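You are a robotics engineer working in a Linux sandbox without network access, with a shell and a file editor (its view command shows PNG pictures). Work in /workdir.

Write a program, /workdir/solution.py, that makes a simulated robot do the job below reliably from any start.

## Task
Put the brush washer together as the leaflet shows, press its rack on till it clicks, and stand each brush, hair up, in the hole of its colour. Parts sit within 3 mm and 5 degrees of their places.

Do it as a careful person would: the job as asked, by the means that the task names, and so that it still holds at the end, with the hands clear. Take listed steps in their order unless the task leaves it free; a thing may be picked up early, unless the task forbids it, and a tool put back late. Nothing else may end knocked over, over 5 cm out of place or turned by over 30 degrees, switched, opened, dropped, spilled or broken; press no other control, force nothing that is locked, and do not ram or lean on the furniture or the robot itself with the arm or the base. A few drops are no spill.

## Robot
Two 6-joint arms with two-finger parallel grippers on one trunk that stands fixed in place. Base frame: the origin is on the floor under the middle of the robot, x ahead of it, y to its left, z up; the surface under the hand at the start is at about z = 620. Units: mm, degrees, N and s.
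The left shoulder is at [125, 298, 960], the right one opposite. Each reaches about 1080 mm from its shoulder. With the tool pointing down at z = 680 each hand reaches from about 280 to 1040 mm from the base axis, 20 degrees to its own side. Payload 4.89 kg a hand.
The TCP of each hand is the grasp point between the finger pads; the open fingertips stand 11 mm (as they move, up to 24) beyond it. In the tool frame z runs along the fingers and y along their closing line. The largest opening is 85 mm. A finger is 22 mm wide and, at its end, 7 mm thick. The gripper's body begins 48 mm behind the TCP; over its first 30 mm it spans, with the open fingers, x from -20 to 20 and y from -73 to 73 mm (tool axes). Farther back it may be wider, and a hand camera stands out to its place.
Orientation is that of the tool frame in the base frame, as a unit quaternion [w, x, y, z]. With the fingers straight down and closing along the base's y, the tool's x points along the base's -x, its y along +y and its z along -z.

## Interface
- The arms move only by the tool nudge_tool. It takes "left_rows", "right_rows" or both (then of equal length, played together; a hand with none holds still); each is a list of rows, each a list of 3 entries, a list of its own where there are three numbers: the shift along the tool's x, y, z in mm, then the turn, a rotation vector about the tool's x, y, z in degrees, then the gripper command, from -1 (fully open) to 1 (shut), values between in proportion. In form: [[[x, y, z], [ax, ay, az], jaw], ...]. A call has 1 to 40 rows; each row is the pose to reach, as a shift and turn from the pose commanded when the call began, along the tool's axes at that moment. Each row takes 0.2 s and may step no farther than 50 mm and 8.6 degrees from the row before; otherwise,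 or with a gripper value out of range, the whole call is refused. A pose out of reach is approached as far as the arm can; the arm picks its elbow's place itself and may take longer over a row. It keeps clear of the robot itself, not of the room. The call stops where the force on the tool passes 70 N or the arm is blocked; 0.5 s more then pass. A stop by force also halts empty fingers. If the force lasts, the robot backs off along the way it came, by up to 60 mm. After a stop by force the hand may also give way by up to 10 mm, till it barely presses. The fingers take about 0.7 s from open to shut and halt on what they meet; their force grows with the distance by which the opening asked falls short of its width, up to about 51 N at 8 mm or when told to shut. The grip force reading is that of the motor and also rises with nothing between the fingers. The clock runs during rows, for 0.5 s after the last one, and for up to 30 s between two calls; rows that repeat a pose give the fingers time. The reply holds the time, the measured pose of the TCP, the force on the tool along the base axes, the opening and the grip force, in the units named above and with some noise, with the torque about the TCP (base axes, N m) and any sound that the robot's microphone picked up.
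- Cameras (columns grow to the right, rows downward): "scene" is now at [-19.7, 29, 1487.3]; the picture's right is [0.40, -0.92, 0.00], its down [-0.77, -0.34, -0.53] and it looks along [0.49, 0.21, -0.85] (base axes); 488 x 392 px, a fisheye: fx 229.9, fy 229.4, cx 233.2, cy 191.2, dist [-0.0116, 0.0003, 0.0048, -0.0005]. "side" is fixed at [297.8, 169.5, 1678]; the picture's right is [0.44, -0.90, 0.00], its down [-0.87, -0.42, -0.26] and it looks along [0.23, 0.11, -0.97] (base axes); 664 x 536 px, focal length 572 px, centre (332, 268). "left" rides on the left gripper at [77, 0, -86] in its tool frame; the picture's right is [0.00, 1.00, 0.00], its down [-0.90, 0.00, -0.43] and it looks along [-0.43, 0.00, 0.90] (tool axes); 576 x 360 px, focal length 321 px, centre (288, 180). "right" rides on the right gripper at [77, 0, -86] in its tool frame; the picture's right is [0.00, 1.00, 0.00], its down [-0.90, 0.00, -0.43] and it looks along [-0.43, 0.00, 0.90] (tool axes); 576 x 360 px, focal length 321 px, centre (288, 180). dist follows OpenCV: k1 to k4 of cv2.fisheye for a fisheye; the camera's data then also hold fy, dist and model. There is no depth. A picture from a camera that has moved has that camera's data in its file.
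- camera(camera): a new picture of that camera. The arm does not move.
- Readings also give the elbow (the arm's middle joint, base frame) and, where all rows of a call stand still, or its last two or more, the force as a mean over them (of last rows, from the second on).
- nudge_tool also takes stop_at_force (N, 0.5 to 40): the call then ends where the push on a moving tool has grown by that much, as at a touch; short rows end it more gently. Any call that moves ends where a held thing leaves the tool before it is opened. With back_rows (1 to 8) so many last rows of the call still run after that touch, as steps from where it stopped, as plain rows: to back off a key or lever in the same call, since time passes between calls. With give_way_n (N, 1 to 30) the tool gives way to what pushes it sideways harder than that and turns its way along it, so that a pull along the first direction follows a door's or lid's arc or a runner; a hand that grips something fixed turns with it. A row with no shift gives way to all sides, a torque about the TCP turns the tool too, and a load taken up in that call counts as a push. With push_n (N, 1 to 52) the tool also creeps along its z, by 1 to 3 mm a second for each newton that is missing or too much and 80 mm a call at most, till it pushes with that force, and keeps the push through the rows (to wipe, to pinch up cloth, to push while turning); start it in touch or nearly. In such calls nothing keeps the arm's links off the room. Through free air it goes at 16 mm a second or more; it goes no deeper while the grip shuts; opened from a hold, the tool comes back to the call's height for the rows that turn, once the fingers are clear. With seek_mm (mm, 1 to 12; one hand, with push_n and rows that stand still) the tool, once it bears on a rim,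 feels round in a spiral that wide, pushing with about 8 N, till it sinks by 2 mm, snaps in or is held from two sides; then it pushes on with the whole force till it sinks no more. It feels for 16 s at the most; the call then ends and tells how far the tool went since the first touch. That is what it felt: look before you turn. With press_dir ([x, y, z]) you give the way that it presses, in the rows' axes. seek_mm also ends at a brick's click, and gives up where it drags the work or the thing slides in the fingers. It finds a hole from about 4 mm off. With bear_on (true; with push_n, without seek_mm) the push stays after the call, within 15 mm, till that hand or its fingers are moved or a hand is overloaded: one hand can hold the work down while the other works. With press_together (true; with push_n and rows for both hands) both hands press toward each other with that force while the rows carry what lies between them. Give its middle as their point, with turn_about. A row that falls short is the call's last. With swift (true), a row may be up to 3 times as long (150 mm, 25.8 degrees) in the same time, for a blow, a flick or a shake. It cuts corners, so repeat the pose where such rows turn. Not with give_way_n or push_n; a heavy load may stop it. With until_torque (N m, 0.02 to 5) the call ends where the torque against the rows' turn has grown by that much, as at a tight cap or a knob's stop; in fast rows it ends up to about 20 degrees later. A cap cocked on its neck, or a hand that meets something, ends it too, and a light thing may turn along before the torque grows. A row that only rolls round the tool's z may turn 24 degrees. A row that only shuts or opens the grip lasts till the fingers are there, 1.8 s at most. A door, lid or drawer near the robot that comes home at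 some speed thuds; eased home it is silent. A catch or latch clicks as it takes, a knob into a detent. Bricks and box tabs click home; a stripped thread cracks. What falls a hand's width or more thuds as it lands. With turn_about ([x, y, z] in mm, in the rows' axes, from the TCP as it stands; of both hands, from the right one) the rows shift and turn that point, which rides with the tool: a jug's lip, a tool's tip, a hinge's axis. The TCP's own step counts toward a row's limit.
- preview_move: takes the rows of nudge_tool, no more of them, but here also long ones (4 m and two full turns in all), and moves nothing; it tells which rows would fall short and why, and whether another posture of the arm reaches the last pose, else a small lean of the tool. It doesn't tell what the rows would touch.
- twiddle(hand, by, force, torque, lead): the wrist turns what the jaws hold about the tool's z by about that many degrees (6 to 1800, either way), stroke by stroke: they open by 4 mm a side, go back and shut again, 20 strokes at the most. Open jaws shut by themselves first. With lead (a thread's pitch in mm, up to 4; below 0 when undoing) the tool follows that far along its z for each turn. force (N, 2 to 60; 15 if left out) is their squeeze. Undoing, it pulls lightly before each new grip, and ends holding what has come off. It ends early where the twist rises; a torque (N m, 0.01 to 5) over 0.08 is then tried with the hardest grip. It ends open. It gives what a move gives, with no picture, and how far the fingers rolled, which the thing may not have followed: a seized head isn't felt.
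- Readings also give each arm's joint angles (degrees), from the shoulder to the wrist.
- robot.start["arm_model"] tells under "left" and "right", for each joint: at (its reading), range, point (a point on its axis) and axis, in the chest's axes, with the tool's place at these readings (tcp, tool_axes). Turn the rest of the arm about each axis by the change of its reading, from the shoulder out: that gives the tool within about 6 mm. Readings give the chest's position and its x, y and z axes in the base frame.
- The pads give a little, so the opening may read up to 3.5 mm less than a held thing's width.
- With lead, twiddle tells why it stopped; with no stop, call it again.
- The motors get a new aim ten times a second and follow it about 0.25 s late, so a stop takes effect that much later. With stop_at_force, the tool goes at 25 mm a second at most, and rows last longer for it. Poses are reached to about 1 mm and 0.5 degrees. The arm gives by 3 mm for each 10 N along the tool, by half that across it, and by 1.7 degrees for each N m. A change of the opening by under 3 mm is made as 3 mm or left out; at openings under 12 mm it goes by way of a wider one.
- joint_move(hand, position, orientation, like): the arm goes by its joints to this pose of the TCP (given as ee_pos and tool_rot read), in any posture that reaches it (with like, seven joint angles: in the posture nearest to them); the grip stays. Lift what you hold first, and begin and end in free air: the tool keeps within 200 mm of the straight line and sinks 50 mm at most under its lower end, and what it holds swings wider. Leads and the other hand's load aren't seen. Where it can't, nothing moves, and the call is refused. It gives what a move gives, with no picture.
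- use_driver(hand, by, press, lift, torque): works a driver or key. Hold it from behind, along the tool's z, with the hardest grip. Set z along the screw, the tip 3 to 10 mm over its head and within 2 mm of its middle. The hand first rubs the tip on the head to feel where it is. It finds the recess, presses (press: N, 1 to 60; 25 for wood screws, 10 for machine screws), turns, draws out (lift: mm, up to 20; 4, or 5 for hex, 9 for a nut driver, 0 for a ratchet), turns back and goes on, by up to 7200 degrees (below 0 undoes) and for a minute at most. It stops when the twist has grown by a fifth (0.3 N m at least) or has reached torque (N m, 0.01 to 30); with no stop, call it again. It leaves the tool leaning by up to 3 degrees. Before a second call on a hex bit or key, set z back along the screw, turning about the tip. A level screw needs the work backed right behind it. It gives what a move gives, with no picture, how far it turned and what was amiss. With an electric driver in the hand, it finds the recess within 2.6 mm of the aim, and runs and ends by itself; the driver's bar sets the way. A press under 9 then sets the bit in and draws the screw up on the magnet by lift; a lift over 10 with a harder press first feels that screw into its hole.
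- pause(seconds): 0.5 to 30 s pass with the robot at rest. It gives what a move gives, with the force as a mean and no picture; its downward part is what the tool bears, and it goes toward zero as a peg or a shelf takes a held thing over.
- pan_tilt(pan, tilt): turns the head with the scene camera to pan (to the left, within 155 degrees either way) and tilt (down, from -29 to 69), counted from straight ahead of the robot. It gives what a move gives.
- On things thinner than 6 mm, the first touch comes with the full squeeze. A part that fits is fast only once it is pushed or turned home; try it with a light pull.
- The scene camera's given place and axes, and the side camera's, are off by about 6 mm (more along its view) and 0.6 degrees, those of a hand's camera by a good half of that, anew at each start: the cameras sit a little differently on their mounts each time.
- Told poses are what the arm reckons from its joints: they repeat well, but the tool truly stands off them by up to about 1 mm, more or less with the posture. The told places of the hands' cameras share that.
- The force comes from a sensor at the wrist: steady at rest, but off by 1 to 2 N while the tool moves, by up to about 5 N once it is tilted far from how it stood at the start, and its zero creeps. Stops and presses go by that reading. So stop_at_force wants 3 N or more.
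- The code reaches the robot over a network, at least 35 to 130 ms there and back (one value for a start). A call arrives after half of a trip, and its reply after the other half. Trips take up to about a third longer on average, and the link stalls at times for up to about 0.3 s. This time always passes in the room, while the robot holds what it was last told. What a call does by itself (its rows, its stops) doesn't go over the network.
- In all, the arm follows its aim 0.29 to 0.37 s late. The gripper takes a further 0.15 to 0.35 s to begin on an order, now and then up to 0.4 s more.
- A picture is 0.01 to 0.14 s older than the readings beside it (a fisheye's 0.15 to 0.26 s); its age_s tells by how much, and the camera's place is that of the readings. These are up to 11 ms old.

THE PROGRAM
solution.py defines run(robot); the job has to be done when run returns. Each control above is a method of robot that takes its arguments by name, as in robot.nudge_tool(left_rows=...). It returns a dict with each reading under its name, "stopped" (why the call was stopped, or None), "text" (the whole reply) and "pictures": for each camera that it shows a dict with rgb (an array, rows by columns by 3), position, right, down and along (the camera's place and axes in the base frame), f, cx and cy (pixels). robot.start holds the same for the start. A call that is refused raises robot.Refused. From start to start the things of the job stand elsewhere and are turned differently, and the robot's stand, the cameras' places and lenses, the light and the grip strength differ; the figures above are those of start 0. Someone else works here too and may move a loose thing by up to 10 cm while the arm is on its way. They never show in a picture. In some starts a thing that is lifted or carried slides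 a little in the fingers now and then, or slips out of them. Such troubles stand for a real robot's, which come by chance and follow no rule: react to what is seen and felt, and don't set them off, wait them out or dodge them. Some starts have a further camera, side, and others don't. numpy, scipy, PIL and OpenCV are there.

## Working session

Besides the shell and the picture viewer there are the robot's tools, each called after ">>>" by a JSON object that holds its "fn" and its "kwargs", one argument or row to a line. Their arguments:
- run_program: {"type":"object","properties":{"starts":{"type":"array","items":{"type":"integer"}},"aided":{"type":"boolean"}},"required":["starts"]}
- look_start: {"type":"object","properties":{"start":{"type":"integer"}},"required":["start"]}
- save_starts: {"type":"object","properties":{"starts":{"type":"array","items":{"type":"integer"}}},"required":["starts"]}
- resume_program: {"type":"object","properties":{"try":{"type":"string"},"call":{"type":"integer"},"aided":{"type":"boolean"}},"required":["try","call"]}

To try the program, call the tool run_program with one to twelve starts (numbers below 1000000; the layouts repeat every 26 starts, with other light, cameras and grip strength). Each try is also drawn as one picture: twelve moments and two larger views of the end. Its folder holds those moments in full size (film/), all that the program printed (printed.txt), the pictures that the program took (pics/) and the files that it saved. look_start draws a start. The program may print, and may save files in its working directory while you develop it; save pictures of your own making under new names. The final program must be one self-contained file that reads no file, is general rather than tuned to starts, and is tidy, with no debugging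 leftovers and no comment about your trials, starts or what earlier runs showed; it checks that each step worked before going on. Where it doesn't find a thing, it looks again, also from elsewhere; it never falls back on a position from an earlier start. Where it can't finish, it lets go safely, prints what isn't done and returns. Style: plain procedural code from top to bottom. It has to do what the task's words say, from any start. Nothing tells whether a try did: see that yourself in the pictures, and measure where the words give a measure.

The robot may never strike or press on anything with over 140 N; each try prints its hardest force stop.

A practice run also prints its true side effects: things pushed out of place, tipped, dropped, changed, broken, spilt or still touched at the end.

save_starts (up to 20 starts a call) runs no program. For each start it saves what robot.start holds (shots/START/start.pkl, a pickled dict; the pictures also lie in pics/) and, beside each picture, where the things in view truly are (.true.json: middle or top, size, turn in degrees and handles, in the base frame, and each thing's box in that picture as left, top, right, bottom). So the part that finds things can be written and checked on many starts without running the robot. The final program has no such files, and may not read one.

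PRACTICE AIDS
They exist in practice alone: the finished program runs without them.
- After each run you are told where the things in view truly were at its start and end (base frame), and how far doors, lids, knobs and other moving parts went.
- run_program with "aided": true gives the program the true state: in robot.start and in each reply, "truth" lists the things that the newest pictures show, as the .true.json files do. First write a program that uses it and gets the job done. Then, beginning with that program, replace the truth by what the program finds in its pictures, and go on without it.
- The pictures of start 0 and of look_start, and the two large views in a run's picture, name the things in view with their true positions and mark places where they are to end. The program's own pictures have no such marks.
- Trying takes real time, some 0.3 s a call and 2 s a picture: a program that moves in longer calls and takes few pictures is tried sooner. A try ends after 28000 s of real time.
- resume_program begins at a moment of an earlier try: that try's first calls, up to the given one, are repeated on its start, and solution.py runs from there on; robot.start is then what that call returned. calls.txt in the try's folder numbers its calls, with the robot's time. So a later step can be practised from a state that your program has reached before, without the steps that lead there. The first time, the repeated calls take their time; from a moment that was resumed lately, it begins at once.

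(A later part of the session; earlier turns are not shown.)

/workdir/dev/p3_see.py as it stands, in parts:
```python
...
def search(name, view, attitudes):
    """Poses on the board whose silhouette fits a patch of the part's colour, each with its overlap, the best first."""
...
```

```bash
cd /workdir/runs/025_start175; grep -E " c(471|476|493|507) .*fit [0-9]+ green" log.txt | head -40 | cut -c1-150 | awk 'NR==1||/c493/||/c507/' | head -5; grep -A12 "c520 down" log.txt | grep -v " fit " | cut -c1-200; grep -E "c52[1-9]" log.txt | grep -v " fit " | cut -c1-160 | tail -22;  python3 -c "
import cv2,numpy as np,re
L=open('log.txt').read()
ns=[re.search(r' c%d   fit (\d+) green'%c,L)[1] for c in (471,493)]
ims=[cv2.imread('f%03d.jpg'%int(n)) for n in ns]
cv2.imwrite('/tmp/v.png',cv2.resize(np.concatenate(ims,0),None,fx=.85,fy=.85,interpolation=cv2.INTER_AREA))"
```

```text
1363.7 c471   fit 273 green brush 2 share 0.80 w 19 x [-0.52 -0.09 -0.56 -0.11  0.34 -0.12] at [ 509.14  508.5   703.79    0.17    0.11 -135.21]
1388.2 c493   fit 341 green brush 2 share 0.85 w 13 x [-0.04  0.08  0.09 -0.05 -0.33 -0.04] at [ 510.    508.39  677.66    0.73   -0.19 -134.77]
1388.2 c493   fit 342 green brush 2 share 0.83 w 13 x [-0.14  0.22  0.01 -0.1  -0.49 -0.1 ] at [ 510.12  508.99  677.63    0.88   -0.02 -134.76]
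1388.2 c493   fit 343 green brush 2 share 0.84 w 13 x [-0.28  0.19 -0.01 -0.11 14.38 -0.19] at [ 510.31  509.38  677.53    0.99    0.13 -134.73]
1388.2 c493   fit 344 green brush 2 share 0.41 w 12 x [-6.48 -0.11 -4.58  0.01 -5.01  0.  ] at [ 498.39  496.19  679.63  -11.36   -5.36 -134.63]
1435.0 c520 down [ 0.66 -0.2  40.61  0.03  0.08 -0.01]
1436.5 c521 nudge left 40 {'stop_at_force': 6} off 27.70 0.00 [1.5 0.2 1.7] 10.80 [-34.  34.  98.  86.  80.   6.] stopped in row 5 (left hand): the force on the tool changed by as much as was asked; t
1436.5 c521 seated [ 0.52 -0.2  40.61  0.03  0.08 -0.01]
1437.6 c523 snap left cpu 317.34
1437.6 c524 snap right cpu 317.45
1437.6 c524 washer rack 0.99 50.41
1436.5 c521 nudge left 40 {'stop_at_force': 6} off 27.70 0.00 [1.5 0.2 1.7] 10.80 [-34.  34.  98.  86.  80.   6.] stopped in row 5 (left hand): the force on the
1436.5 c521 seated [ 0.52 -0.2  40.61  0.03  0.08 -0.01]
1437.6 c523 snap left cpu 317.34
1437.6 c524 snap right cpu 317.45
1437.6 c524 washer rack 0.99 50.41
1437.6 c524 hold? green brush 0.83 13.50
1437.6 c524 hold green brush [ 1.21 -0.07 -0.6   0.    0.1  -0.  ]
1437.6 c524 offset [ 1.1   0.09 41.68  0.03  0.01  0.07]
1437.6 c524 TROUBLE the green brush did not go in
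1441.0 c525 nudge left 7 {'stop_at_force': 25} off 0.70 0.40 [1.7 0.5 1.1] 10.80 [-34.  31.  96.  82.  80.   6.] 
1441.0 c525 TROUBLE there was no free place for the green brush
1443.1 c526 nudge left 2 {'stop_at_force': 25} off 0.50 0.00 [1.7 0.3 1.4] 10.80 [-34.  31.  96.  82.  80.   6.] 
1443.1 c526 TROUBLE there was no free place for the green brush
1444.9 c527 nudge left 2 {'stop_at_force': 25} off 0.70 0.00 [1.8 0.7 1. ] 10.80 [-34.  31.  96.  82.  80.   6.] 
1444.9 c527 TROUBLE there was no free place for the green brush
1444.9 c527 TROUBLE there was no free place for the green brush
1444.9 c527 TROUBLE there was no free place for the green brush
1444.9 c527 TROUBLE there was no free place for the green brush
1444.9 c527 TROUBLE there was no free place for the green brush
1444.9 c527 TROUBLE there was no free place for the green brush
1458.1 c528 nudge right 38 {} off 0.60 0.30 [ 0.5  0.  -0.4] 85.00 [-25. -15. 120. 105.  90. -25.] 
```

View /tmp/v.png

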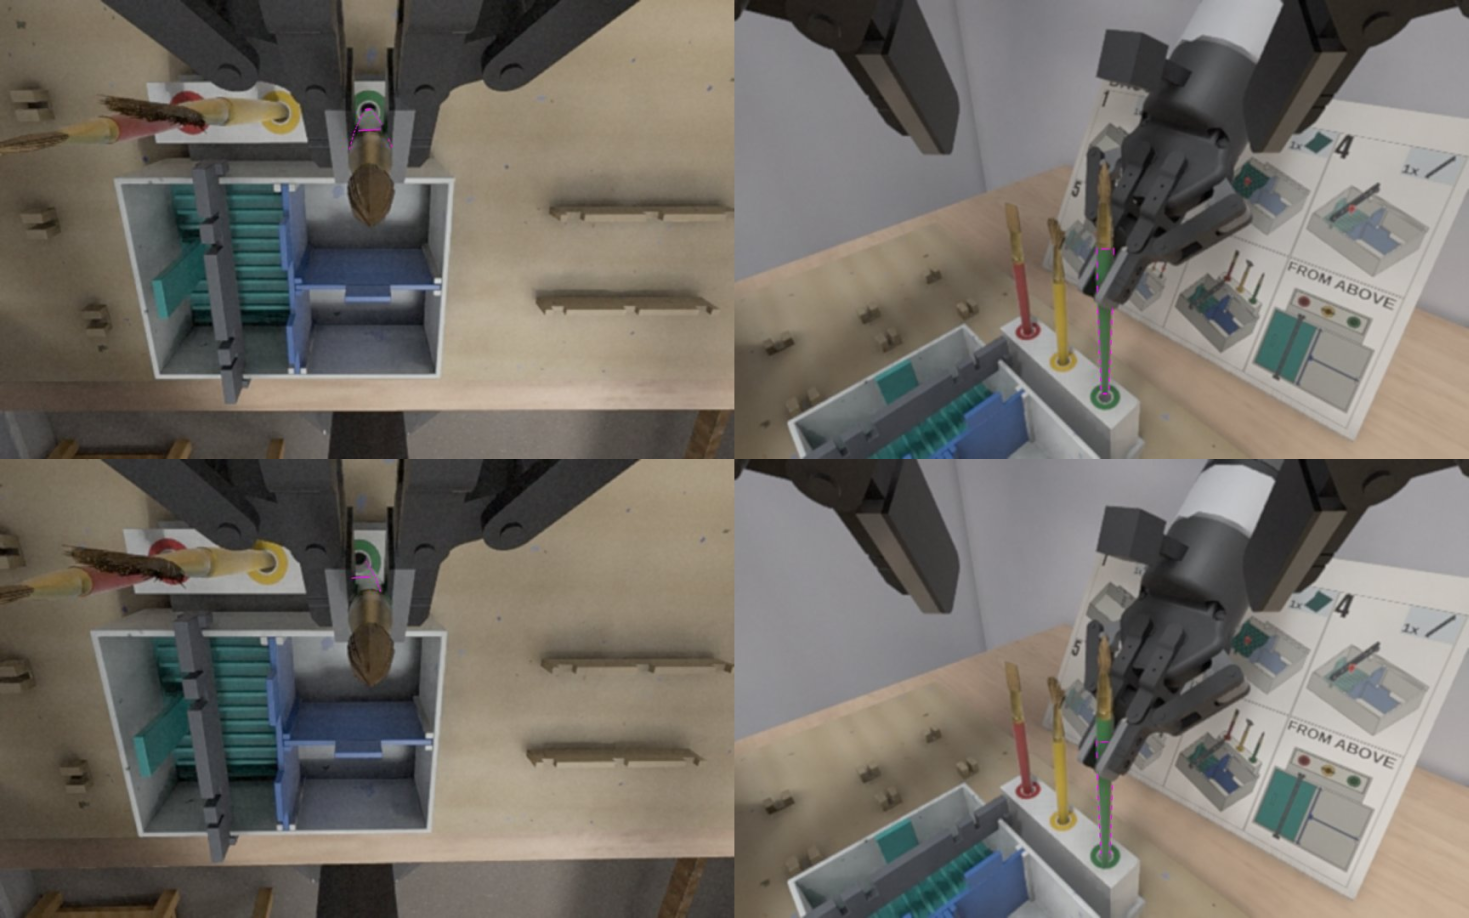

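```bash
cd /workdir; wc -l dev/p*.py; cat dev/p5_job.py
```

```text
   45 dev/p0_dev.py
  232 dev/p1_base.py
  361 dev/p2_arm.py
  396 dev/p3_see.py
  230 dev/p4_look.py
  669 dev/p5_job.py
 1933 total
from p4_look import *
# ---------------------------------------------------------------- choosing grips

PINCHES = {   # a point that the fingertips reach past, the axis along which they close, the width there, and a cost
    'long divider': [((x, 0, z), 'y', 4, cost) for x in (-35, 35) for z, cost in ((45, 0), (60, 1))]
                    + [((x, 0, z), 'x', 30, 1) for x in (-35, 35) for z in (71, 75)]
                    + [((0, y, 32.4), 'z', 65, 0) for y in (-2.1, 2.1)],
    'short divider': [((x, 0, z), 'y', 4, cost) for x, z, cost in ((0, 45, 0), (0, 60, 1), (-28, 40, 1), (28, 40, 1))]
                     + [((0, 0, z), 'x', 30, 1) for z in (71, 75)]
                     + [((x, y, 32.4), 'z', 65, 0) for x in (-30, 30) for y in (-2.1, 2.1)],
    'scrub plate': [((0, 26.4, z), axis, span, cost + (z - 45) / 15) for z in (45, 55, 65)
                    for axis, span, cost in (('y', 6, 0), ('x', 28, 0.5))]
                   + [((x, y, 3), 'z', 6, 2) for x in (-50, 50) for y in (-30, 30)],
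    'comb': [((x, 0, 13), 'y', 8, abs(x) / 40) for x in (-55, -35, -18, 0, 18, 35, 55)]
            + [((x, 0, 15), 'z', 30, abs(x) / 100) for x in (-64, -18, 0, 18, 64)],
    'rack': [((x, 0, z), 'y', 34, abs(x) / 30 + (z - 35) / 15) for x in (-45, -25, 0, 25, 45) for z in (35, 48)]
            + [((x, 0, 31), 'z', 62, abs(x) / 50) for x in (-52, -26, 0, 26, 52)],
    **{name: [((0, 0, z), 'y', 10.5, abs(z - 110) / 30) for z in (80, 95, 110, 125)] + [((0, 0, 152), 'y', 9, 4)]
       for name in BRUSHES}}
ENTRY = {'long divider': 65, 'short divider': 65, 'scrub plate': 65, 'comb': 11, 'rack': 7,
         **dict.fromkeys(BRUSHES, RACK_TOP - HOLE_FLOOR)}   # how high over its seat a part begins to go in
STANDS = {'long divider': FLAT, 'short divider': FLAT, 'scrub plate': UPRIGHT, 'comb': ON_END, 'rack': UPRIGHT + ON_END,
          **dict.fromkeys(BRUSHES, ON_END[:1])}   # how a part is set down for its last grip
LIES = {'scrub plate': RESTS['scrub plate'], 'comb': UPRIGHT + [turn(x=100), turn(x=-100)], 'rack': FLAT}   # and before
PECKS = [(0, 0), (-1.5, 0), (1.5, 0), (0, -1.5), (0, 1.5), (-3, 0), (3, 0)]   # where a part feels for its way in
STANDOFF, HOVER = 50, 40
ROOM_TO_LET_GO = 9
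WORST = 25   # the highest cost of a move that is still made


def pad_contact(name, G, span):
    """The area in which a pad meets a part, for a tool pose in the part's frame."""
    tip, areas = fingertip(span), []
    x, z = (grid.ravel() for grid in np.meshgrid(np.arange(-10.25, 11, 1.5), np.arange(tip - 0.75, tip - 37, -1.5)))
    for side in (-1, 1):
        points = apply(G, np.c_[x, np.full_like(x, side * (span / 2 - 0.7)), z])[:, None]
        areas.append(((points > SHAPES[name][:, 0]) & (points < SHAPES[name][:, 1])).all(2).any(1).sum() * 1.5 ** 2)
    return min(areas)


@lru_cache(None)
def grips(name):
    """The ways to hold a part: the tool's pose in the part's frame, the width, the opening on approach, a cost."""
    axes, found = {'x': turn(z=90), 'y': np.eye(4), 'z': turn(x=90)}, []
    reaches = [(0, 16), (0, 11), (0, 7), (0, 3.5)] + [(corner, depth) for corner in (-11, 11) for depth in (12, 6, 2)]
    for (point, axis, span, cost), angle, (corner, depth) in itertools.product(PINCHES[name], range(0, 360, 9), reaches):
        G = shift(*point) @ axes[axis] @ DOWN @ turn(y=angle) @ shift(corner, 0, depth - fingertip(span))
        area = pad_contact(name, G, span)
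        if area > 6 and (corner == 0 or angle % 90):
            cost += (16 - depth) / 6 + abs(corner) / 7 + max(45 / np.sqrt(area) - 3, 0)
            for flipped, room in itertools.product((G, G @ turn(z=180)), (18, 9)):
                overhang = max(apply(inv(flipped), lattice(SHAPES[name]))[..., 0].max() - 65, 0)
                found.append(SimpleNamespace(pose=flipped, width=span, opening=min(span + room, OPEN),
                                             cost=cost + (room < 18) / 2 + overhang / 50))
    return found


def slant(T):
    """How far a tool pose is from pointing straight down."""
    return np.degrees(np.arccos(np.clip(-T[2, 2], -1, 1)))


def leaning(T):
    """A cost for a tool pose that does not point straight down."""
    return (slant(T) / 35) ** 2 if slant(T) < 62 and abs(T[2, 1]) < 0.7 else np.inf


def tightness(hand, checks):
    """A cost for little room around the arm. Each check is a tool pose, an opening, a load and the surroundings."""
    cost = 0
    for T, opening, load, world in checks:
        q = solve(hand, T)
        gap = clearance(hand, q, opening, load, world, state.parked[other(hand)])
        if gap < 0.3:
            return np.inf
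        cost = max(cost, 3 / gap + strain(hand, q))
    return cost


def placing_cost(hand, name, grip, T, rise, full, bare):
    """The cost of lowering a part to a pose and letting go. The surroundings are given with and without it there."""
    P, opening = T @ grip.pose, min(grip.width + ROOM_TO_LET_GO, OPEN)
    checks = [(P @ shift(z=-back), opening, None, full) for back in (0, STANDOFF / 2, STANDOFF)]
    return tightness(hand, checks + [(shift(z=rise) @ P, grip.width, (name, inv(grip.pose)), bare)])


def seats(name):
    """The poses in which a part may end, each with a cost."""
    if name in BRUSHES:
        hole = state.places['rack'] @ shift(BRUSHES[name], 0, HOLE_FLOOR)
        return [(hole @ turn(z=90 + roll), 0 if roll % 180 == 0 else 4) for roll in range(0, 360, 30)]
    return [(state.places['basin'] @ SEATS[name] @ turn(z=roll), 0) for roll in (0, 180)[:1 + (name in REVERSIBLE)]]


def seat_planner(name):
    """Gives a function that tells, for a hand and a grip, the cost of its best seat and that seat's number."""
    options, bare, known = seats(name), surroundings(without=[name]), {}
    worlds = [surroundings(more={name: seat}) for seat, _ in options]

    def best_seat(hand, grip):
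        key = hand, grip.pose.tobytes()
        if key not in known:
            costs = [(cost, n) for n, (seat, cost) in enumerate(options) if slant(seat @ grip.pose) < 75]
            known[key] = next(cheapest(costs, lambda n: placing_cost(
                hand, name, grip, options[n][0], ENTRY[name] + HOVER, worlds[n], bare)), (np.inf, None))
        return known[key]

    return best_seat


def suitable_grips(name, T, attitudes):
    """The grips that suit a part both at a pose and in one of the attitudes, with their costs, the cheapest first."""
    costs = [(grip.cost + leaning(T @ grip.pose) + min(leaning(A @ grip.pose) for A in attitudes), grip)
             for grip in grips(name) if T[2, :3] @ grip.pose[:3, 2] < 0]
    return sorted((entry for entry in costs if entry[0] < WORST), key=lambda entry: entry[0])


def pick_options(name, T, attitudes, onward, patience):
    """Yields the cost, the hand and the grip of the ways to pick up a part at a pose.

    It is to be set down in one of the attitudes, at a cost that the onward function tells.
    """
    full, bare = surroundings(more={name: T}), surroundings(without=[name])
    waiting = {hand: 0 if is_home(other(hand)) else 0.3 for hand in HANDS}
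    options = [(cost + waiting[hand] + state.random.uniform(0, 2 * state.troubles), (hand, grip))
               for cost, grip in suitable_grips(name, T, attitudes) for hand in HANDS]

    def extra(option):
        hand, grip = option
        P = T @ grip.pose
        checks = [(P @ shift(z=-back), grip.opening, None, full) for back in (0, STANDOFF / 2, STANDOFF)]
        checks += [(shift(z=rise) @ P, grip.width, None, bare) for rise in (0, STANDOFF)]
        cost = tightness(hand, checks)
        return cost if cost == np.inf else cost + onward(hand, grip)[0]

    return cheapest(options, extra, patience)


def free_places(name, attitudes):
    """Poses in which a part can rest on the board or the table, near where it is and near the basin, with costs."""
    here, bare, spots, found = centre(name, things(None)[name]), surroundings(without=[name]), [], []
    for x, y in itertools.product(range(-125, 451, 25), range(-450, 451, 25)):
        on_board = inset(apply(state.board, [x, y, 0]), BOARD[0]) > 0
        F = state.board @ shift(x, y, 0 if on_board else -BOARD_THICKNESS)
        low, high = (gap_to_things(carry(F, np.array([[0, 0, z, 0]])), bare) for z in (25, 90))
        if low > 24:
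            detour = np.linalg.norm(F[:2, 3] - here[:2]) / 200 + max(200 - inset(F[:3, 3], TABLE), 0) / 80
            spots.append((detour + (90 - high) / 20 + (not on_board), on_board, F))
    for cost, on_board, F in sorted(spots, key=lambda entry: entry[0])[:90:3]:
        for attitude, yaw in itertools.product(attitudes, range(0, 360, 30)):
            T = F @ turn(z=yaw) @ resting(name, attitude)
            corners = apply(inv(state.board) @ T, lattice(SHAPES[name]))[..., :2]
            low, high = BOARD[0 if on_board else 1, :, :2]
            if ((corners > low + 6) & (corners < high - 6)).all():
                found.append((cost, T))
< truncated lines 203-394 >
...step)[:2])
            if cost == np.inf and gain > 50 and np.hypot(*here[:2]) > 750:
                cost = 2 * WORST - gain / 20
            over_edge = inset(here, BOARD[0]) > 0 and inset(here + step, BOARD[0]) < 12
            found.append((cost + np.linalg.norm(step) / 100 + 8 * over_edge, step))
    return sorted((entry for entry in found if entry[0] < np.inf), key=lambda entry: entry[0])


def way_back(balls, others, way):
    """How far balls that meet others have to go back along a way to be clear of them by the run-up."""
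    between = others[:, :3] - balls[:, None, :3]
    along = between @ way
    inside = (balls[:, 3:] + others[:, 3] + RUN_UP) ** 2 - (between ** 2).sum(-1) + along ** 2
    return (np.sqrt(inside[inside > 0]) - along[inside > 0]).max(initial=0)


def push_planner(name, goals):
    """Gives a function that tells the cost of a push with the end of a rod, the rod's first pose and the part's shift.

    The rod is a brush in some grip, or else the shut fingers. The scrub plate is pushed by its handle.
    """
    T, full, bare = state.places[name], surroundings(), surroundings(without=[name])
    goals = [(cost, step * min(LONGEST_PUSH / np.linalg.norm(step), 1)) for cost, step in goals[:12]]
    part, by_handle = carry(T, part_balls(name)), name == 'scrub plate' and T[2, 2] > 0.9
    aim = apply(T, [0, 26.4, 15]) if by_handle else np.r_[centre(name, T)[:2], part[:, 2].min() + 2]

    def best_push(hand, grip, rake=None):
        rod = part_balls(rake) if rake else carry(grip.pose, hand_balls(0)[hand_balls(0)[:, 2] > 0])
        options = []
        for heading, lean, roll in itertools.product(range(0, 360, 10), (0, 15, 30, 45, 60, 72, 80), range(0, 360, 45)):
            R = turn(z=heading) @ turn(y=lean) @ turn(z=roll)
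            R = shift(*aim - [0, 0, (apply(R, rod[:, :3])[:, 2] - rod[:, 3]).min()]) @ R
            for beyond in (50, 40, 30, 20) if by_handle else [0]:
                U = shift(*-beyond * R[:2, 2]) @ R
                if leaning(U @ grip.pose) < np.inf and solve(hand, U @ grip.pose) is not None:
                    options += [(cost + leaning(U @ grip.pose) - beyond / 10, (U, step)) for cost, step in goals
                                if abs(unit(step) @ R[:3, 2]) < (0.2 if by_handle else 0.55)]

        def first_pose(U, step):
            return shift(*-unit(step) * way_back(carry(U, rod), part, unit(step))) @ U

        def extra(option):
            start, way = first_pose(*option), option[1] + RUN_UP * unit(option[1])
            stations = [(shift(z=up) @ start, full) for up in (0, HOVER)]
            stations += [(shift(*way * k / 5) @ start, bare) for k in range(5, 0, -1)]
            if any(gap_to_things(carry(U, rod), world) < 0.5 for U, world in stations):
                return np.inf
            return tightness(hand, [(U @ grip.pose, grip.width, None, world) for U, world in stations])

        cost, option = next(cheapest(sorted(options, key=lambda entry: entry[0])[:4000], extra, 10), (np.inf, None))
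        return (cost, first_pose(*option), option[1]) if option else [cost]

    return best_push


def push(hand, name, start, step):
    """Lowers the shut fingers, or the brush that they hold, beside a part and pushes it along."""
    P, run_up = start @ (grip_of(hand) if state.held[hand] else SHUT_FINGERS).pose, RUN_UP * unit(step)
    log('push', hand, name, twist(inv(state.board) @ start), step) #DEV
    make_room(hand)
    set_fingers(hand, 0)
    if not travel(hand, shift(z=HOVER) @ P) or move(hand, P, 3, stop_at_force=5):
        raise Trouble(f'the {hand} hand could not get down beside the {name}')
    move(hand, shift(*run_up + step) @ P, 4, stop_at_force=5)
    state.places[name] = shift(*(tool(hand) - P)[:2, 3] - run_up[:2]) @ state.places[name]
    move(hand, shift(*-run_up) @ state.aim[hand], 4)
    move(hand, shift(z=HOVER + SAG) @ state.aim[hand], 5, stop_at_force=10)


def rake_in(name, rake, best_push):
    """Pushes a part with the butt of a brush until it can be gripped, and puts the brush back. False if it cannot."""
    def onward(hand, grip):
        return best_push(hand, grip, rake) if grip.pose[2, 3] > HANDLE[-1, 0] else [np.inf]

    inspect(rake)
    T = state.places[rake]
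    hand = fetch(rake, itertools.islice(pick_options(rake, T, ON_END[:1], onward, 6), 4))
    if not hand:
        return False
    rest()
    check_hold(hand, [snap(hand)])
    for _ in range(5):
        _, *plan = best_push(hand, grip_of(hand), rake)
        if not plan:
            break
        push(hand, name, *plan)
        inspect(name)
        if pick_cost(name, state.places[name], list(planners(name))[:2]) < np.inf:
            break
        best_push = push_planner(name, better_places(name))
    set_down(hand, T)
    return True


def bring_within_reach(name):
    """Pushes a part that cannot be gripped where it is: with the shut fingers, or, if they do badly, with a brush."""
    goals, rakes = better_places(name), [brush for brush in BRUSHES if brush not in state.done + [name]]
    best_push = push_planner(name, goals)
    cost, *plan, hand = min(([*best_push(hand, SHUT_FINGERS), hand] for hand in HANDS), key=lambda entry: entry[0])
    log('bare push', hand, float(cost), [round(float(goal[0]), 1) for goal in goals[:12]]) #DEV
    if goals and rakes and cost > goals[0][0] + 8 and rake_in(name, rakes[-1], best_push):
        return
    if not plan:
        raise Trouble(f'there was no way to pick up the {name}')
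    push(hand, name, *plan)


# ---------------------------------------------------------------- putting parts in

def is_seated(name):
    """Whether a part was last seen in its place. A brush may lean in its hole, and the rack may still need pressing."""
    if name not in state.places:
        return False
    errors = [twist(inv(seat) @ state.places[name]) for seat, _ in seats(name)]
    log('seated?', name, min(errors, key=np.linalg.norm)) #DEV
    if name in BRUSHES:
        butt, mouth = apply(inv(seats(name)[0][0]) @ state.places[name], [[0, 0, 0], [0, 0, ENTRY[name]]])
        return np.hypot(*mouth[:2]) < 5 and abs(butt[2]) < 15 and slant(state.places[name] @ DOWN) < 8
    return any((np.abs(error) < (2.7, 2.7, 4.5 if name == 'rack' else 2.7, 4, 4, 4)).all() for error in errors)


def put_in(hand, name, number):
    base, entry = 'rack' if name in BRUSHES else 'basin', ENTRY[name]
    inside = entry - min(entry / 4.5, 5)
    doubt = min(inside, 12)   # a part that seems to stop within this of its seat is let go and then looked at

    def seat():
        return seats(name)[number][0]

    def over(height, aside=(0, 0)):
        return seat() @ shift(*aside, height) @ inv(state.held[hand][1])

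    def offset():
        return twist(inv(seat()) @ tool(hand) @ state.held[hand][1])

    def lower(height, step, limit):
        return move(hand, shift(z=height - offset()[2]) @ state.aim[hand], step, stop_at_force=limit)

    def watch():
        rest()
        if not check_hold(hand, refit_washer(base, [snap(camera) for camera in cameras])):
            raise Trouble(f'the {name} could not be made out in the hand')
        log('offset', offset()) #DEV
        if np.linalg.norm(offset()[3:]) > 45:
            raise Trouble(f'the {name} lay another way round in the hand')

    go_home(other(hand))
    if not travel(hand, over(entry + HOVER)):
        raise Trouble(f'the {name} could not be brought over its place')
    cameras = post_watcher(hand, [over(entry), over(0), over(0) @ shift(z=-STANDOFF)])
    watch()
    for _ in range(4):
        if move(hand, over(max(entry + 6, offset()[2]))) or move(hand, over(entry + 6), 5, stop_at_force=6):
            raise Trouble(f'the {name} touched something over its place')
        watch()
        if np.abs(offset() - [0, 0, entry + 6, 0, 0, 0]).max() < 2.5:
            break
    for aside in PECKS:
        move(hand, over(entry + 3, aside), 1, stop_at_force=4)
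        log('offset', offset()) #DEV
        if not move(hand, over(entry - 8, aside), 0.7, stop_at_force=4) or offset()[2] < inside:
            break
        log('peck', offset()) #DEV
        move(hand, over(entry + 3, aside), 2)
    else:
        raise Trouble(f'the {name} found no way in')
    if offset()[2] > doubt:
        lower(doubt - 1, 4, 10)
    log('down', offset()) #DEV
    lower(-doubt, 0.7, 6)
    log('seated', offset()) #DEV
    if offset()[2] > doubt - 1:
        watch()
    if offset()[2] > doubt:
        raise Trouble(f'the {name} did not go in')
    let_go(hand)
    rest()
    result = fit(name, seat(), refit_washer(base, [snap(camera) for camera in cameras]), (2, 2, 4, 2, 2, 2))
    log('left', name, float(result.share), float(result.weight)) #DEV
    if result.share > 0.6:
        state.places[name] = result.pose
    else:
        inspect(name)


def press_rack():
    """Presses on the middle of the rack with shut fingers until it clicks."""
    top, world = state.places['rack'] @ shift(z=RACK_TOP), surroundings()
    options = [(lean / 10 + (not is_home(other(hand))) + abs(yaw % 180 - 90) / 90,
                (hand, top @ turn(z=yaw) @ DOWN @ turn(y=lean * side) @ shift(z=-fingertip(0))))
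               for hand in HANDS for yaw in range(0, 360, 90) for lean in (0, 8, 16) for side in (-1, 1)]
    ways_in = cheapest(options, lambda way: tightness(way[0], [(shift(z=up) @ way[1], 0, None, world) for up in (10, 40)]))
    for _, (hand, T) in itertools.islice(ways_in, 4):
        go_home(other(hand))
        set_fingers(hand, 0)
        if travel(hand, shift(z=30) @ T):
            move(hand, shift(z=-5) @ T, 2, stop_at_force=5)
            log('touch', twist(inv(T) @ tool(hand))) #DEV
            for push in (15, 30, 42, 52):
                if not state.clicked:
                    nudge(hand, [state.aim[hand]] * 10, push_n=push, press_dir=(-tool(hand)[2, :3]).tolist())
                    log('pressed', twist(inv(T) @ tool(hand))) #DEV
            move(hand, shift(z=30) @ T, 5)
            break
    if not state.clicked:
        raise Trouble('the rack did not click')
    state.places['rack'] = seats('rack')[0][0]


def advance(name):
    """Takes a part one stage on: into the hand, to a place for a new grip, or into its seat."""
    for hand, load in state.held.items():
        if load and load[0] != name:
            put_aside(hand)
    hand = holder_of(name)
    if not hand:
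        inspect(name)
        if not is_seated(name):
            survey([loose for loose in STEPS if loose in state.last_seen])
            if not fetch(name, ways_to_pick(name)):
                bring_within_reach(name)
        return
    if name == 'rack':
        check_hold(hand, [snap(hand)])
    for regrips, (_, planner) in enumerate(planners(name)):
        cost, goal = planner(hand, grip_of(hand))
        if cost < WORST * (1 + regrips):
            log('goal', name, regrips, float(cost), twist(inv(state.board) @ goal) if regrips else goal) #DEV
            return set_down(hand, goal) if regrips else put_in(hand, name, goal)
    put_aside(hand)


def recover(name):
    """Gets the hands clear after a trouble. A part that keeps giving trouble is set down to be gripped anew."""
    for hand in HANDS:
        state.aim[hand] = tool(hand)
        rise(hand)
    if state.washer_lost:
        find_basin(HANDS)
    if holder_of(name) and state.troubles % 3 == 0:
        put_aside(holder_of(name))


def fit_part(name):
    """Works on a part until it has been seen in its place, starting over from where things are after a trouble."""
    state.troubles, state.clicked, upset = 0, False, False
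    for _ in range(30):
        try:
            if upset:
                recover(name)
            upset = False
            if not is_seated(name):
                advance(name)
            elif name == 'rack' and not state.clicked:
                press_rack()
            else:
                return state.done.append(name)
        except (Trouble, state.robot.Refused) as trouble:
            print(f'Trying again, since {trouble}.')
            log('TROUBLE', trouble) #DEV
            state.troubles, upset = state.troubles + 1, True
            if state.troubles == 10:
                break
    raise Trouble(f'the {name} could not be put in its place')


# ---------------------------------------------------------------- the job

def begin(robot):
    start = robot.start
    state.robot, state.reading, state.random = robot, start, np.random.default_rng(0)
    state.chest = shift(*start['chest position'])
    state.shoulders = {hand: state.chest @ shift(*start['arm_model'][hand]['point'][0]) for hand in HANDS}
    state.ranges = {hand: JOINT_RANGE.copy() for hand in HANDS}
    state.homes = {hand: joints(hand) for hand in HANDS}
    state.parked = {hand: np.concatenate(arm_balls(hand, joints(hand), OPEN)) for hand in HANDS}
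    state.backward = {hand: reaches_backward(joints(hand)) for hand in HANDS}
    state.mounts = {hand: inv(tool(hand)) @ told_eye(start['pictures'][hand]) for hand in HANDS}
    state.aim = {hand: tool(hand) for hand in HANDS}
    state.opening, state.held, state.spans = dict.fromkeys(HANDS, OPEN), dict.fromkeys(HANDS), {}
    state.places, state.last_seen, state.done, state.hue_counts, state.leaflet = {}, {}, [], {}, None
    state.searching, state.washer_lost, state.clicked, state.troubles = True, False, False, 0


def look_over():
    """Looks at the finished washer from several sides. Gives the parts that none of the looks shows in their places."""
    unseen, views = list(STEPS), []
    while unseen and len(views) < 4:
        views.append(look_at(HANDS, 'basin', views, distance=380, elevation=58))
        view = refit_washer('basin', views[-1:])
        fits = {name: fit(name, state.places[name], view, (1.5,) * 6) for name in unseen}
        log('over', [(name[:3], round(float(r.share), 2), round(r.weight)) for name, r in fits.items()]) #DEV
        unseen = [name for name in unseen if fits[name].share < 0.6 or fits[name].weight < 4]
    return unseen


def clear_hands():
    """Sets down what is still held and takes both hands away from the work."""
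    for hand in sorted(HANDS, key=lambda hand: bool(state.held[hand])) * 2:
        try:
            state.aim[hand] = tool(hand)
            rise(hand)
            if state.held[hand]:
                put_aside(hand)
            go_home(hand)
        except (Trouble, state.robot.Refused) as trouble:
            print(f'While clearing the hands, {trouble}.')


def run(robot):
    robot = counted(robot) #DEV
    begin(robot)
    try:
        get_bearings()
        for name in STEPS:
            log('=====', name) #DEV
            fit_part(name)
        left = look_over()
    except (Trouble, robot.Refused) as trouble:
        print(f'Stopping, since {trouble}.')
        left = [name for name in STEPS if name not in state.done]
    clear_hands()
    print('Not in place: ' + ', '.join(left) + '.' if left else 'The washer is assembled and the brushes stand in it.')
```

```bash
cd /workdir; sed -n 155,365p dev/p5_job.py
```

```text
                found.append((cost, T))
    return [(cost, T) for cost, T in found if gap_to_things(carry(shift(z=12) @ T, part_balls(name)), bare) > 9]


def stand_planner(name, attitudes, onward):
    """Gives a function that tells, for a hand and a grip, the cost of a good place to set a part down, and that pose."""
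    places, bare, known = free_places(name, attitudes), surroundings(without=[name]), {}

    def best_stand(hand, grip):
        def extra(n):
            T = places[n][1]
            if solve(hand, T @ grip.pose) is None:
                return np.inf
            cost = placing_cost(hand, name, grip, T, HOVER, surroundings(more={name: T}), bare)
            if cost < np.inf and n not in known:
                known[n] = onward(T)
            return cost + known.get(n, 0)

        options = sorted((cost, n) for n, (cost, T) in enumerate(places) if slant(T @ grip.pose) < 70)
        cost, n = next(cheapest(options[:150], extra, 6), (np.inf, None))
        return cost, None if n is None else places[n][1]

    return best_stand


def planners(name):
    """Yields the attitudes in which a part is set down next, with their planner: for no new grip, for one, for two."""
    def leads_on(attitude, later, onward):
        return any(onward(hand, grip)[0] < np.inf for _, grip in suitable_grips(name, attitude, later) for hand in HANDS)

    stage = UPRIGHT, seat_planner(name)
    for table in (STANDS, LIES):
        yield stage
        attitudes = [attitude for attitude in table.get(name, []) if leads_on(attitude, *stage)]
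        if not attitudes:
            return
        stage = attitudes, stand_planner(name, attitudes, lambda T, then=stage: next(
            pick_options(name, T, *then, 3), [np.inf])[0])
    yield stage


def ways_to_pick(name):
    """Yields a few ways to pick up a part: first those that take it straight to its place."""
    for stage, patience in zip(planners(name), (40, 8, 2)):
        yield from itertools.islice(pick_options(name, state.places[name], *stage, patience), 4)


# ---------------------------------------------------------------- taking and letting go

def holder_of(name):
    return next((hand for hand, load in state.held.items() if load and load[0] == name), None)


def grip_of(hand):
    return SimpleNamespace(pose=inv(state.held[hand][1]), width=state.spans[hand])


def take(hand, name, grip):
    """Comes up to a part, looks once more, grips it and lifts it. False if the hand cannot get there."""
    go_home(other(hand))
    set_fingers(hand, grip.opening)
    if not travel(hand, state.places[name] @ grip.pose @ shift(z=-STANDOFF)):
        return False
    rest()
    result = fit(name, state.places[name], [snap(hand)], (1.5, 1.5, 1, 0.5, 0.5, 0.7))
    if result.share < 0.55 and result.weight > 4:
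        raise Trouble(f'the {name} was no longer where it had been')
    goal, stroke = result.pose @ grip.pose, fingertip(grip.width) - fingertip(grip.opening)
    on_floor = gap_to_things(carry(goal, hand_balls(round(grip.width))), surroundings(without=[name])) < 1.8
    if not move(hand, goal @ shift(z=-STANDOFF)) and not move(hand, goal @ shift(z=-4), 5, stop_at_force=6):
        if move(hand, goal @ shift(z=on_floor * (stroke + 3)), 0.7, stop_at_force=4):
            move(hand, tool(hand) @ shift(z=-stroke - 0.5))
        log('arrived', twist(inv(goal) @ tool(hand))) #DEV
        if apart(tool(hand), goal)[0] < stroke + 4:
            set_fingers(hand, 0)
    if abs(width(hand) - grip.width + 0.5) > 2.5 or state.opening[hand]:
        set_fingers(hand, grip.opening)
        move(hand, goal @ shift(z=-STANDOFF))
        raise Trouble(f'the {name} was not gripped')
    error = twist(inv(goal) @ tool(hand)) * [1, 0, 1, 0, 1, 0]
    state.held[hand], state.spans[hand] = (name, inv(grip.pose @ pose(error))), width(hand)
    del state.places[name]
    stopped = move(hand, shift(z=STANDOFF) @ state.aim[hand], 5, stop_at_force=30)
    if stopped:
        raise Trouble(f'the {name} could not be lifted: {stopped}')
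    return True


def let_go(hand):
    """Takes the push off, opens the fingers a little and draws them back."""
    name, H = state.held[hand]
    move(hand, tool(hand))
    state.places[name], state.held[hand] = tool(hand) @ H, None
    set_fingers(hand, min(state.spans[hand] + ROOM_TO_LET_GO, OPEN))
    move(hand, state.aim[hand] @ shift(z=-STANDOFF), 8)


def fetch(name, options):
    """Picks a part up in the first of these ways that the hand can get to. Gives that hand, or None."""
    for cost, (hand, grip) in options:
        log('pick', name, hand, float(cost), twist(grip.pose), grip.opening) #DEV
        if take(hand, name, grip):
            return hand
    return None


def post_watcher(hand, poses):
    """Has the other hand look at a held part from the side, clear of these tool poses. Gives the cameras that see it."""
    name, flat = state.held[hand][0], np.cross(tool(hand)[:3, 1], [0, 0, 1])
    angles = [q for q in (solve(hand, T) for T in poses) if q is not None]
    keep_out = [np.concatenate(arm_balls(hand, q, width(hand) + ROOM_TO_LET_GO)) for q in angles]
    points = np.r_[points_on(name), points_on(name) - [0, 0, 30]]
    seen = look([other(hand)], points, 270, 38, [flat, -flat], name, keep_out)
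    return [hand, other(hand)] if seen else [hand]


def check_hold(hand, views):
    """Sees how a part lies between the fingers, where it can slide and turn. The hand's own view comes first.

    False if the part could not be made out.
    """
    name, H = state.held[hand]
    frame = views[0].holder
    result = fit(name, frame @ H, views, (1.5, 0.4, 1.5, 0.3, 1, 0.3), frame)
    if result.share < 0.88:
        down = -frame[2, :3] * [1, 0, 1]
        slid = [frame @ shift(*sag * down) @ turn(y=angle) @ H for sag in (0, 12, 24) for angle in (0, -15, 15, -30, 30)]
        wide = max((fit(name, T, views, (6, 0.7, 6, 0.4, 6, 0.4), frame) for T in slid), key=lambda result: result.merit)
        result = wide if wide.share > result.share + 0.05 else result
    log('hold?', name, float(result.share), float(result.weight)) #DEV
    if result.share < 0.6:
        return False
    if name == 'rack':
        result.pose = max(lookalikes(name, result.pose), key=lambda T: ring_match(T, views[:1]))
    state.held[hand] = name, inv(result.views[0].holder) @ result.pose
    log('hold', name, twist(state.held[hand][1] @ inv(H))) #DEV
    return True


def set_down(hand, T):
    """Lowers a held part to a resting pose until it touches, and lets go."""
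    name = state.held[hand][0]

    def over(height):
        return shift(z=height) @ T @ inv(state.held[hand][1])

    make_room(hand)
    if not travel(hand, over(HOVER)):
        raise Trouble(f'the {name} could not be brought to a free place')
    rest()
    check_hold(hand, [snap(hand)])
    if not move(hand, over(HOVER)) and not move(hand, over(5), 5, stop_at_force=5):
        move(hand, over(-12), 0.7, stop_at_force=4)
    log('stood', twist(inv(T) @ tool(hand) @ state.held[hand][1])) #DEV
    let_go(hand)


def put_aside(hand):
    """Sets a held part down at a free place: in a way that it can rest in, or else turned as it is held."""
    name = state.held[hand][0]
    as_held = things(None)[name].copy()
    as_held[:3, 3] = 0
    for attitudes in (STANDS[name] + LIES.get(name, []), [as_held]):
        T = stand_planner(name, attitudes, lambda T: 0)(hand, grip_of(hand))[1]
        if T is not None:
            return set_down(hand, T)
    raise Trouble(f'there was no free place for the {name}')


# ---------------------------------------------------------------- pushing a part to where it can be gripped

SHUT_FINGERS = SimpleNamespace(pose=DOWN @ shift(z=-fingertip(0)), width=0)   # as if they held a rod that ends with them
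RUN_UP, LONGEST_PUSH = 6, 85


def pick_cost(name, T, stages):
    return next((cost for stage in stages for cost, _ in pick_options(name, T, *stage, 2)), np.inf)


def better_places(name):
    """Free, straight shifts that let a part be gripped, or else bring a far one nearer. The cheapest come first."""
    T, bare, stages, found = state.places[name], surroundings(without=[name]), list(planners(name))[:2], []
    here = centre(name, T)

    def room(step):
        return gap_to_things(carry(shift(z=5) @ shift(*step) @ T, part_balls(name)), bare)

    least = min(room([0]) - 0.5, 2)
    for heading in range(0, 360, 15):
        steps = np.outer(range(5, 261, 5), (state.board @ turn(z=heading))[:3, 0])
        steps = list(itertools.takewhile(lambda step: room(step) > least and inset(here + step, TABLE) > 40, steps))
        for step in [steps[k] for k in {3, 6, 11, 19, 27, 35, 43, len(steps) - 1} if 2 < k < len(steps)]:
            cost, gain = pick_cost(name, shift(*step) @ T, stages), np.hypot(*here[:2]) - np.hypot(*(here + step)[:2])
            if cost == np.inf and gain > 50 and np.hypot(*here[:2]) > 750:
                cost = 2 * WORST - gain / 20
            over_edge = inset(here, BOARD[0]) > 0 and inset(here + step, BOARD[0]) < 12
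            found.append((cost + np.linalg.norm(step) / 100 + 8 * over_edge, step))
    return sorted((entry for entry in found if entry[0] < np.inf), key=lambda entry: entry[0])


def way_back(balls, others, way):
    """How far balls that meet others have to go back along a way to be clear of them by the run-up."""
    between = others[:, :3] - balls[:, None, :3]
    along = between @ way
    inside = (balls[:, 3:] + others[:, 3] + RUN_UP) ** 2 - (between ** 2).sum(-1) + along ** 2
    return (np.sqrt(inside[inside > 0]) - along[inside > 0]).max(initial=0)


def push_planner(name, goals):
    """Gives a function that tells the cost of a push with the end of a rod, the rod's first pose and the part's shift.
```

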